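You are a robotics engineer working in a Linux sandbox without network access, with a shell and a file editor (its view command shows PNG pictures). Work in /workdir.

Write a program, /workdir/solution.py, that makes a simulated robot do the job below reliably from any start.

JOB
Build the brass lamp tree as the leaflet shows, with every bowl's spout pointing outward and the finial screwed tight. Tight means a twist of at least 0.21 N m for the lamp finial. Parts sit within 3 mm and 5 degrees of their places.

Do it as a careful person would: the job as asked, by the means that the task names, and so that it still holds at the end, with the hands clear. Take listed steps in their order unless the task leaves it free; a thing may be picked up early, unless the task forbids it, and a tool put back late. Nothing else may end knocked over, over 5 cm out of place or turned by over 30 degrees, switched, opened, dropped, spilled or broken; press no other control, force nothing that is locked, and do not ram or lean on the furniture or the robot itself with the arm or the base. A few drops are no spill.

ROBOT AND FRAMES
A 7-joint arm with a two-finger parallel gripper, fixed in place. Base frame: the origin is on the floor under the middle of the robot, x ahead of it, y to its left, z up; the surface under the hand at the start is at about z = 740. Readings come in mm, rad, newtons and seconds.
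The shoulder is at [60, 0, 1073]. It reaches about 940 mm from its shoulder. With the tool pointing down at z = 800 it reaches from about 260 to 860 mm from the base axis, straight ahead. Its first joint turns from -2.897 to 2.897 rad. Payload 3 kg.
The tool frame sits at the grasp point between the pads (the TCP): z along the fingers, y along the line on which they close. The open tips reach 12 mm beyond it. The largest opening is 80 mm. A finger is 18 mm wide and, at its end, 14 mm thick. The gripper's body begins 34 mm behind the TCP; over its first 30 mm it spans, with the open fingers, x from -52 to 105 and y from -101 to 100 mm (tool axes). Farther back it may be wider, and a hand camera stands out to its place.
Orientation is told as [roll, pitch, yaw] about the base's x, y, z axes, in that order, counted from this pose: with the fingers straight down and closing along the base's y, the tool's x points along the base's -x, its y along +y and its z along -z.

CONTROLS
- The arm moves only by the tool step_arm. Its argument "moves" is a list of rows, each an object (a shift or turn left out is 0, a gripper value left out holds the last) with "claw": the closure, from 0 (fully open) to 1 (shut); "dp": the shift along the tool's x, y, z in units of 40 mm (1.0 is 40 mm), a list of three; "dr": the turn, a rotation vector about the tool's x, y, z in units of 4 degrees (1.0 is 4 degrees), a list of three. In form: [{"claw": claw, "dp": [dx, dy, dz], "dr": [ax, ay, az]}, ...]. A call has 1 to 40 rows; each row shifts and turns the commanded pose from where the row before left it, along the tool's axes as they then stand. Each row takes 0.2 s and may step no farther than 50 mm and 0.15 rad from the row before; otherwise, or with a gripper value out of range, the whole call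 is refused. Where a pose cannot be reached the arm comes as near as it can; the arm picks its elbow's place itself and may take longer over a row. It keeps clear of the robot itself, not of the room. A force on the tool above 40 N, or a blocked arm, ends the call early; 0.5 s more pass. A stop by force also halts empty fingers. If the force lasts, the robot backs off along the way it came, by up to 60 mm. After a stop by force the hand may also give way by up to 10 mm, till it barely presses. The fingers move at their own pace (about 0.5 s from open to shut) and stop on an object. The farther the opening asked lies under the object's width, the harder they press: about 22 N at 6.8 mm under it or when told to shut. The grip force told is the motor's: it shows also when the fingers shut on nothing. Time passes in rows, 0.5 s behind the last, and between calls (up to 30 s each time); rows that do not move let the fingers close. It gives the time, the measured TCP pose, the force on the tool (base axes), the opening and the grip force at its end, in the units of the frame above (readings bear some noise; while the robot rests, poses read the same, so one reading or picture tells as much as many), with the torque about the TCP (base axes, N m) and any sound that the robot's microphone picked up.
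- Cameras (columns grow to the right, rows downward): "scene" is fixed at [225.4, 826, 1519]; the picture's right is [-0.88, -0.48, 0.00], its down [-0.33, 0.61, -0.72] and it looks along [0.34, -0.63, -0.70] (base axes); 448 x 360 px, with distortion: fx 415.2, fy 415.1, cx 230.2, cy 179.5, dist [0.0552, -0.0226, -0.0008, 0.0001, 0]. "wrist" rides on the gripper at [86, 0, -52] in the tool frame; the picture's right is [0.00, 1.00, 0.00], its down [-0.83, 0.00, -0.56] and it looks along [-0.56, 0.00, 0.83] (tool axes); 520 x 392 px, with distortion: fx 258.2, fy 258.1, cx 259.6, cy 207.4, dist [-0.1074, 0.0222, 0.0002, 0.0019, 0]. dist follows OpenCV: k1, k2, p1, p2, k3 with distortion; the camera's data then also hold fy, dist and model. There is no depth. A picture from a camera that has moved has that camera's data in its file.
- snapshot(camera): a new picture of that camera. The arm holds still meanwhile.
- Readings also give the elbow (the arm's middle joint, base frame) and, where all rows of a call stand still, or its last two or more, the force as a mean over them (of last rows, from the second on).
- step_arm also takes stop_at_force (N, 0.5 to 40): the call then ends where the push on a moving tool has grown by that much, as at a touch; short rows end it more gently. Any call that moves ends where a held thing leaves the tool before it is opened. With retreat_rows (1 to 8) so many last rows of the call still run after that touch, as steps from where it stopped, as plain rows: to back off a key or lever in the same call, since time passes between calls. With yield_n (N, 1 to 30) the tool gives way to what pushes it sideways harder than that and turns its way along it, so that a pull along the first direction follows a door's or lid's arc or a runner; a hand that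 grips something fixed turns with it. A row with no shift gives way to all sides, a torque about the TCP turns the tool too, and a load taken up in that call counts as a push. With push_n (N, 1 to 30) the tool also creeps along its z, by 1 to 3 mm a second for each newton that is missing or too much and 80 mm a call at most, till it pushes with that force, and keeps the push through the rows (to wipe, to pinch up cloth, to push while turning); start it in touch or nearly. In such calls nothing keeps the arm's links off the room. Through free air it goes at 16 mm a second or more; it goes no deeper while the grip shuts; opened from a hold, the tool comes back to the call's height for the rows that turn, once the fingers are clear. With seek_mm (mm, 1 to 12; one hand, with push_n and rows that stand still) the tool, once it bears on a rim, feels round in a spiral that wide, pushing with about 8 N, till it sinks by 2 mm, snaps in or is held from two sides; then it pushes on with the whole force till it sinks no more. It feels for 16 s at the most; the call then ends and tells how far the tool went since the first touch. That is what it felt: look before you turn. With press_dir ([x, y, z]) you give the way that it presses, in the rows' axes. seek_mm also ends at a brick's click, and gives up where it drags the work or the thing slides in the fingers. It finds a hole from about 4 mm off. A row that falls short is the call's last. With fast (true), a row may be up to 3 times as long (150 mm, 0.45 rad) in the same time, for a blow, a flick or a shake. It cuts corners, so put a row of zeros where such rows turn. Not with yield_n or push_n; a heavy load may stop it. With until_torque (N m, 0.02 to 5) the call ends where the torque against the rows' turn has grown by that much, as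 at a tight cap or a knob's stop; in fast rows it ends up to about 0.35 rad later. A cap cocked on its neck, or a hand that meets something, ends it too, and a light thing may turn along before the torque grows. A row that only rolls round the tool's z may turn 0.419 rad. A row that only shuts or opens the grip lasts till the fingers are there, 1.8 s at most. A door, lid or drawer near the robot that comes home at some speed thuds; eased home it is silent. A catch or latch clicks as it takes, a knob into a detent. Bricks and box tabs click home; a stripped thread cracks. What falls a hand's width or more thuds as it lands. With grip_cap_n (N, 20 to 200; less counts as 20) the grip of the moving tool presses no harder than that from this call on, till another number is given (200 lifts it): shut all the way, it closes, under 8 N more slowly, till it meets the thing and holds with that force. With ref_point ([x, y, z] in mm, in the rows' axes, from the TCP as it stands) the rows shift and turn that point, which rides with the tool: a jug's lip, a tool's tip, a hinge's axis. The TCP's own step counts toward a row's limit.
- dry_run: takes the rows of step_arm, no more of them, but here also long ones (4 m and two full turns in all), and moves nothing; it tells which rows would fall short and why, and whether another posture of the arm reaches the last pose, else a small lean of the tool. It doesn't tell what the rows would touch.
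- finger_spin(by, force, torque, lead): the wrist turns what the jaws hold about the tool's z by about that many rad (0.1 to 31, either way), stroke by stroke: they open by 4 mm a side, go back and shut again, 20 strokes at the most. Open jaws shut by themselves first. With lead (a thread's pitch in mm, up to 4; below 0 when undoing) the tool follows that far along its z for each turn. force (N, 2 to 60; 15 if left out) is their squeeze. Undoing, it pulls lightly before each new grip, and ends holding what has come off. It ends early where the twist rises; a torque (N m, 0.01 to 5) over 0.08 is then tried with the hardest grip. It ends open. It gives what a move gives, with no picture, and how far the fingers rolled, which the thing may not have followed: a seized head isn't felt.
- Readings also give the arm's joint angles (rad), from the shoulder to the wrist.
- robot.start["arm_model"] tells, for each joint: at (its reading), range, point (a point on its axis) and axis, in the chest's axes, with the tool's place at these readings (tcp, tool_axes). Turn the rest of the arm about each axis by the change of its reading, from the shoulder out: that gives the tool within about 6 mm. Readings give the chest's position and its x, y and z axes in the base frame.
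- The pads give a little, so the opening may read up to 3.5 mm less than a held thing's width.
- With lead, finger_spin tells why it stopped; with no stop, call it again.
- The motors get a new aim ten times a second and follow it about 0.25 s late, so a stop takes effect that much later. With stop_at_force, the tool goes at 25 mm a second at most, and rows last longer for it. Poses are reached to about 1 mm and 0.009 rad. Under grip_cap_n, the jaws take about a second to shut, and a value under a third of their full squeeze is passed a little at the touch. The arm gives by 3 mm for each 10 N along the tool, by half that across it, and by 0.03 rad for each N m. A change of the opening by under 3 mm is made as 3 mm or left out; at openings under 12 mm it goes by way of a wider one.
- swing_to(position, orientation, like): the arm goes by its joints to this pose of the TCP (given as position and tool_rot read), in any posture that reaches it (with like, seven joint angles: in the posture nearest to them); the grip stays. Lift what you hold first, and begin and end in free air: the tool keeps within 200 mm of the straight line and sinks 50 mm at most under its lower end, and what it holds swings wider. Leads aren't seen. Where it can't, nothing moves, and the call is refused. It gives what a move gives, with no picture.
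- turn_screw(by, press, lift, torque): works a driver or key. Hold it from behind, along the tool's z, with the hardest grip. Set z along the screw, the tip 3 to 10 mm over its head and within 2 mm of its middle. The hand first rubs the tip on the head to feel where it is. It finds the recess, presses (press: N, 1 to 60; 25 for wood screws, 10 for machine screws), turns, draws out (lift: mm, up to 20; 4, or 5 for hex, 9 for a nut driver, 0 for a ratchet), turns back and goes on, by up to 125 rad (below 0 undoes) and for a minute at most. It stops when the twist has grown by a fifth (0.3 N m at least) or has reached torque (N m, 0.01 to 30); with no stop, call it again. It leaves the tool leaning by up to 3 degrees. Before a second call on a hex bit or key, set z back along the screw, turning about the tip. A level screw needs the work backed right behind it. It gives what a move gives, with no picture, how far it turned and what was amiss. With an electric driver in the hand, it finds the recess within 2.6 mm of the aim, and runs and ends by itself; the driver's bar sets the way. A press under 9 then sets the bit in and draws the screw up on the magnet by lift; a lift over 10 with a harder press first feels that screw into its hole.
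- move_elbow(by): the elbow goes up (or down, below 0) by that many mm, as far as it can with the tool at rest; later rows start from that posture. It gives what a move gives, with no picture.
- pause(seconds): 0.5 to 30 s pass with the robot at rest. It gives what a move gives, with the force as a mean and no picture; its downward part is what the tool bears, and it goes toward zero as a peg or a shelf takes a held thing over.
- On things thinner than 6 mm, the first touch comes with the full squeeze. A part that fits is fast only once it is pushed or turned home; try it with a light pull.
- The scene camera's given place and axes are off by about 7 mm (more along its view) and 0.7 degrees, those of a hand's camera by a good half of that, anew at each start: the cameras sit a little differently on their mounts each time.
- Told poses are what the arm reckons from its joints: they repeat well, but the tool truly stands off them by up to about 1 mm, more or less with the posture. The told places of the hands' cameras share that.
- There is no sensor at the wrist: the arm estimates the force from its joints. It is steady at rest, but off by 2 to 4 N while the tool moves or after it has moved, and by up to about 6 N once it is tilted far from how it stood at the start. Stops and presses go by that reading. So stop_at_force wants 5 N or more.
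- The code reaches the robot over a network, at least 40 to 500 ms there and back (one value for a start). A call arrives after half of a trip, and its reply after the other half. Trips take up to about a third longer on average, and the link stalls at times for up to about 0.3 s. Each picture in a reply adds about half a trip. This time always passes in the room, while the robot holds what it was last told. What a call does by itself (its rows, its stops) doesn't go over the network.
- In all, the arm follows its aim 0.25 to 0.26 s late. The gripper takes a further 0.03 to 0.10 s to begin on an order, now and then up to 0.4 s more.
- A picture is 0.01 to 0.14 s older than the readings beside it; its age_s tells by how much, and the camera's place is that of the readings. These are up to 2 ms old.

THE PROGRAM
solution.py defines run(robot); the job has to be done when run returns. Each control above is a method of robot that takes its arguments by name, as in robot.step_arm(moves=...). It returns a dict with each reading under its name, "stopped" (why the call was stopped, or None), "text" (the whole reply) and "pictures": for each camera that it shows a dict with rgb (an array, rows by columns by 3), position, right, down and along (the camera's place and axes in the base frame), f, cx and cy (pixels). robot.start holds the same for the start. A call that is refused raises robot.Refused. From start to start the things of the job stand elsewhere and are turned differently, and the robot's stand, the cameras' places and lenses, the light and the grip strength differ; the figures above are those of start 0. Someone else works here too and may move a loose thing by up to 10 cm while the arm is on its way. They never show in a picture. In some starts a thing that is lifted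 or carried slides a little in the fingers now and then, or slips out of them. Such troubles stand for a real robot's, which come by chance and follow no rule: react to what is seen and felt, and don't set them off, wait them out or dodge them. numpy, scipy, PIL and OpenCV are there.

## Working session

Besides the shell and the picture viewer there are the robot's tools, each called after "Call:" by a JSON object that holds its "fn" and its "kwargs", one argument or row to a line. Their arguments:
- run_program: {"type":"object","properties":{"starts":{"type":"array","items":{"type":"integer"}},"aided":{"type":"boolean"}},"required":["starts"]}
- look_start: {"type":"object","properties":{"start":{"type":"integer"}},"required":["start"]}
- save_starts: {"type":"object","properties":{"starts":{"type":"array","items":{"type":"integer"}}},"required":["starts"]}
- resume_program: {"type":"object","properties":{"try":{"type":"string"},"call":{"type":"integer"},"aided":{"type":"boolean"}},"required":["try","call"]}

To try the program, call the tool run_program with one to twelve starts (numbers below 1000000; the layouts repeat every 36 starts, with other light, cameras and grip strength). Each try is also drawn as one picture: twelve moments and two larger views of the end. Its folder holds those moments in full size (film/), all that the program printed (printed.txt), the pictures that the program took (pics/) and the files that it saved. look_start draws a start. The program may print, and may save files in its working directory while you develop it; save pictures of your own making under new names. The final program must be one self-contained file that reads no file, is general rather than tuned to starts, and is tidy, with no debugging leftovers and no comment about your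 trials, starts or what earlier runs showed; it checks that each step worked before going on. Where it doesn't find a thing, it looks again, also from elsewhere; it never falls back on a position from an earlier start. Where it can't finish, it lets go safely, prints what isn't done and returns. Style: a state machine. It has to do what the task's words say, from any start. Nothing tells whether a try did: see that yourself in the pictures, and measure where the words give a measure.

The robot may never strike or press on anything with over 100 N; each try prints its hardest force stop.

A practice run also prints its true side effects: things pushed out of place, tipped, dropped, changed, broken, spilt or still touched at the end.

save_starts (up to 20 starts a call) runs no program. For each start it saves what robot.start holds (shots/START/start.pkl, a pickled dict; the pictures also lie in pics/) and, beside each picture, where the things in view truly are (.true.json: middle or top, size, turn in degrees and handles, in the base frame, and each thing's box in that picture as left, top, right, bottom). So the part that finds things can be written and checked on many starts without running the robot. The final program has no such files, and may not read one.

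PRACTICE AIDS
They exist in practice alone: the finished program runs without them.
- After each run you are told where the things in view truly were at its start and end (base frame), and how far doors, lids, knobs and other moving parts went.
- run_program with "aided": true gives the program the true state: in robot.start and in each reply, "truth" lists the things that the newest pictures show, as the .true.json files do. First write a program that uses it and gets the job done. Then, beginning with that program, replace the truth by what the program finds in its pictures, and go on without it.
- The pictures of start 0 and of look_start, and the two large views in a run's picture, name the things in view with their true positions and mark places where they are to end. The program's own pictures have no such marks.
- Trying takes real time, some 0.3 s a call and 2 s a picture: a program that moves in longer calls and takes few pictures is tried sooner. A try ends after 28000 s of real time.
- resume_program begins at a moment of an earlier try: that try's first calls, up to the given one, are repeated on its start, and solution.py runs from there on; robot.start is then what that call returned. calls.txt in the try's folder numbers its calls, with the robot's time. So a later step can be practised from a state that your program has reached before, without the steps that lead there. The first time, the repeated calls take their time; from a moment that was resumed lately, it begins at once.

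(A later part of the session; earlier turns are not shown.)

View /workdir/v/a.png

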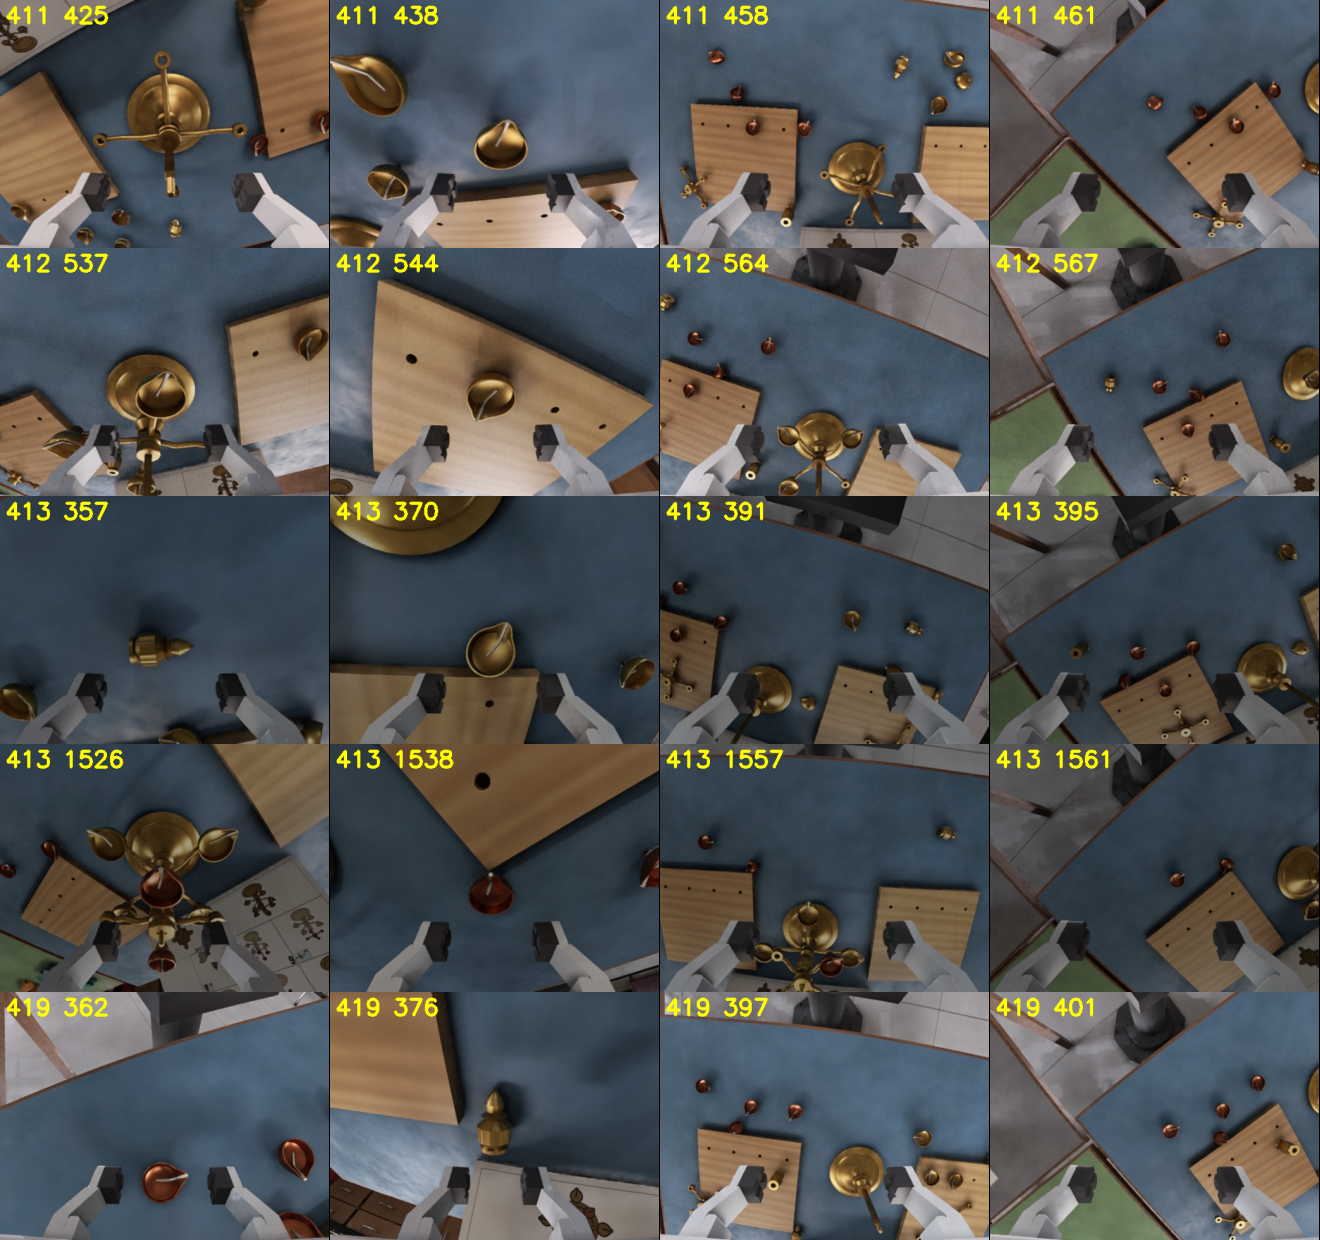

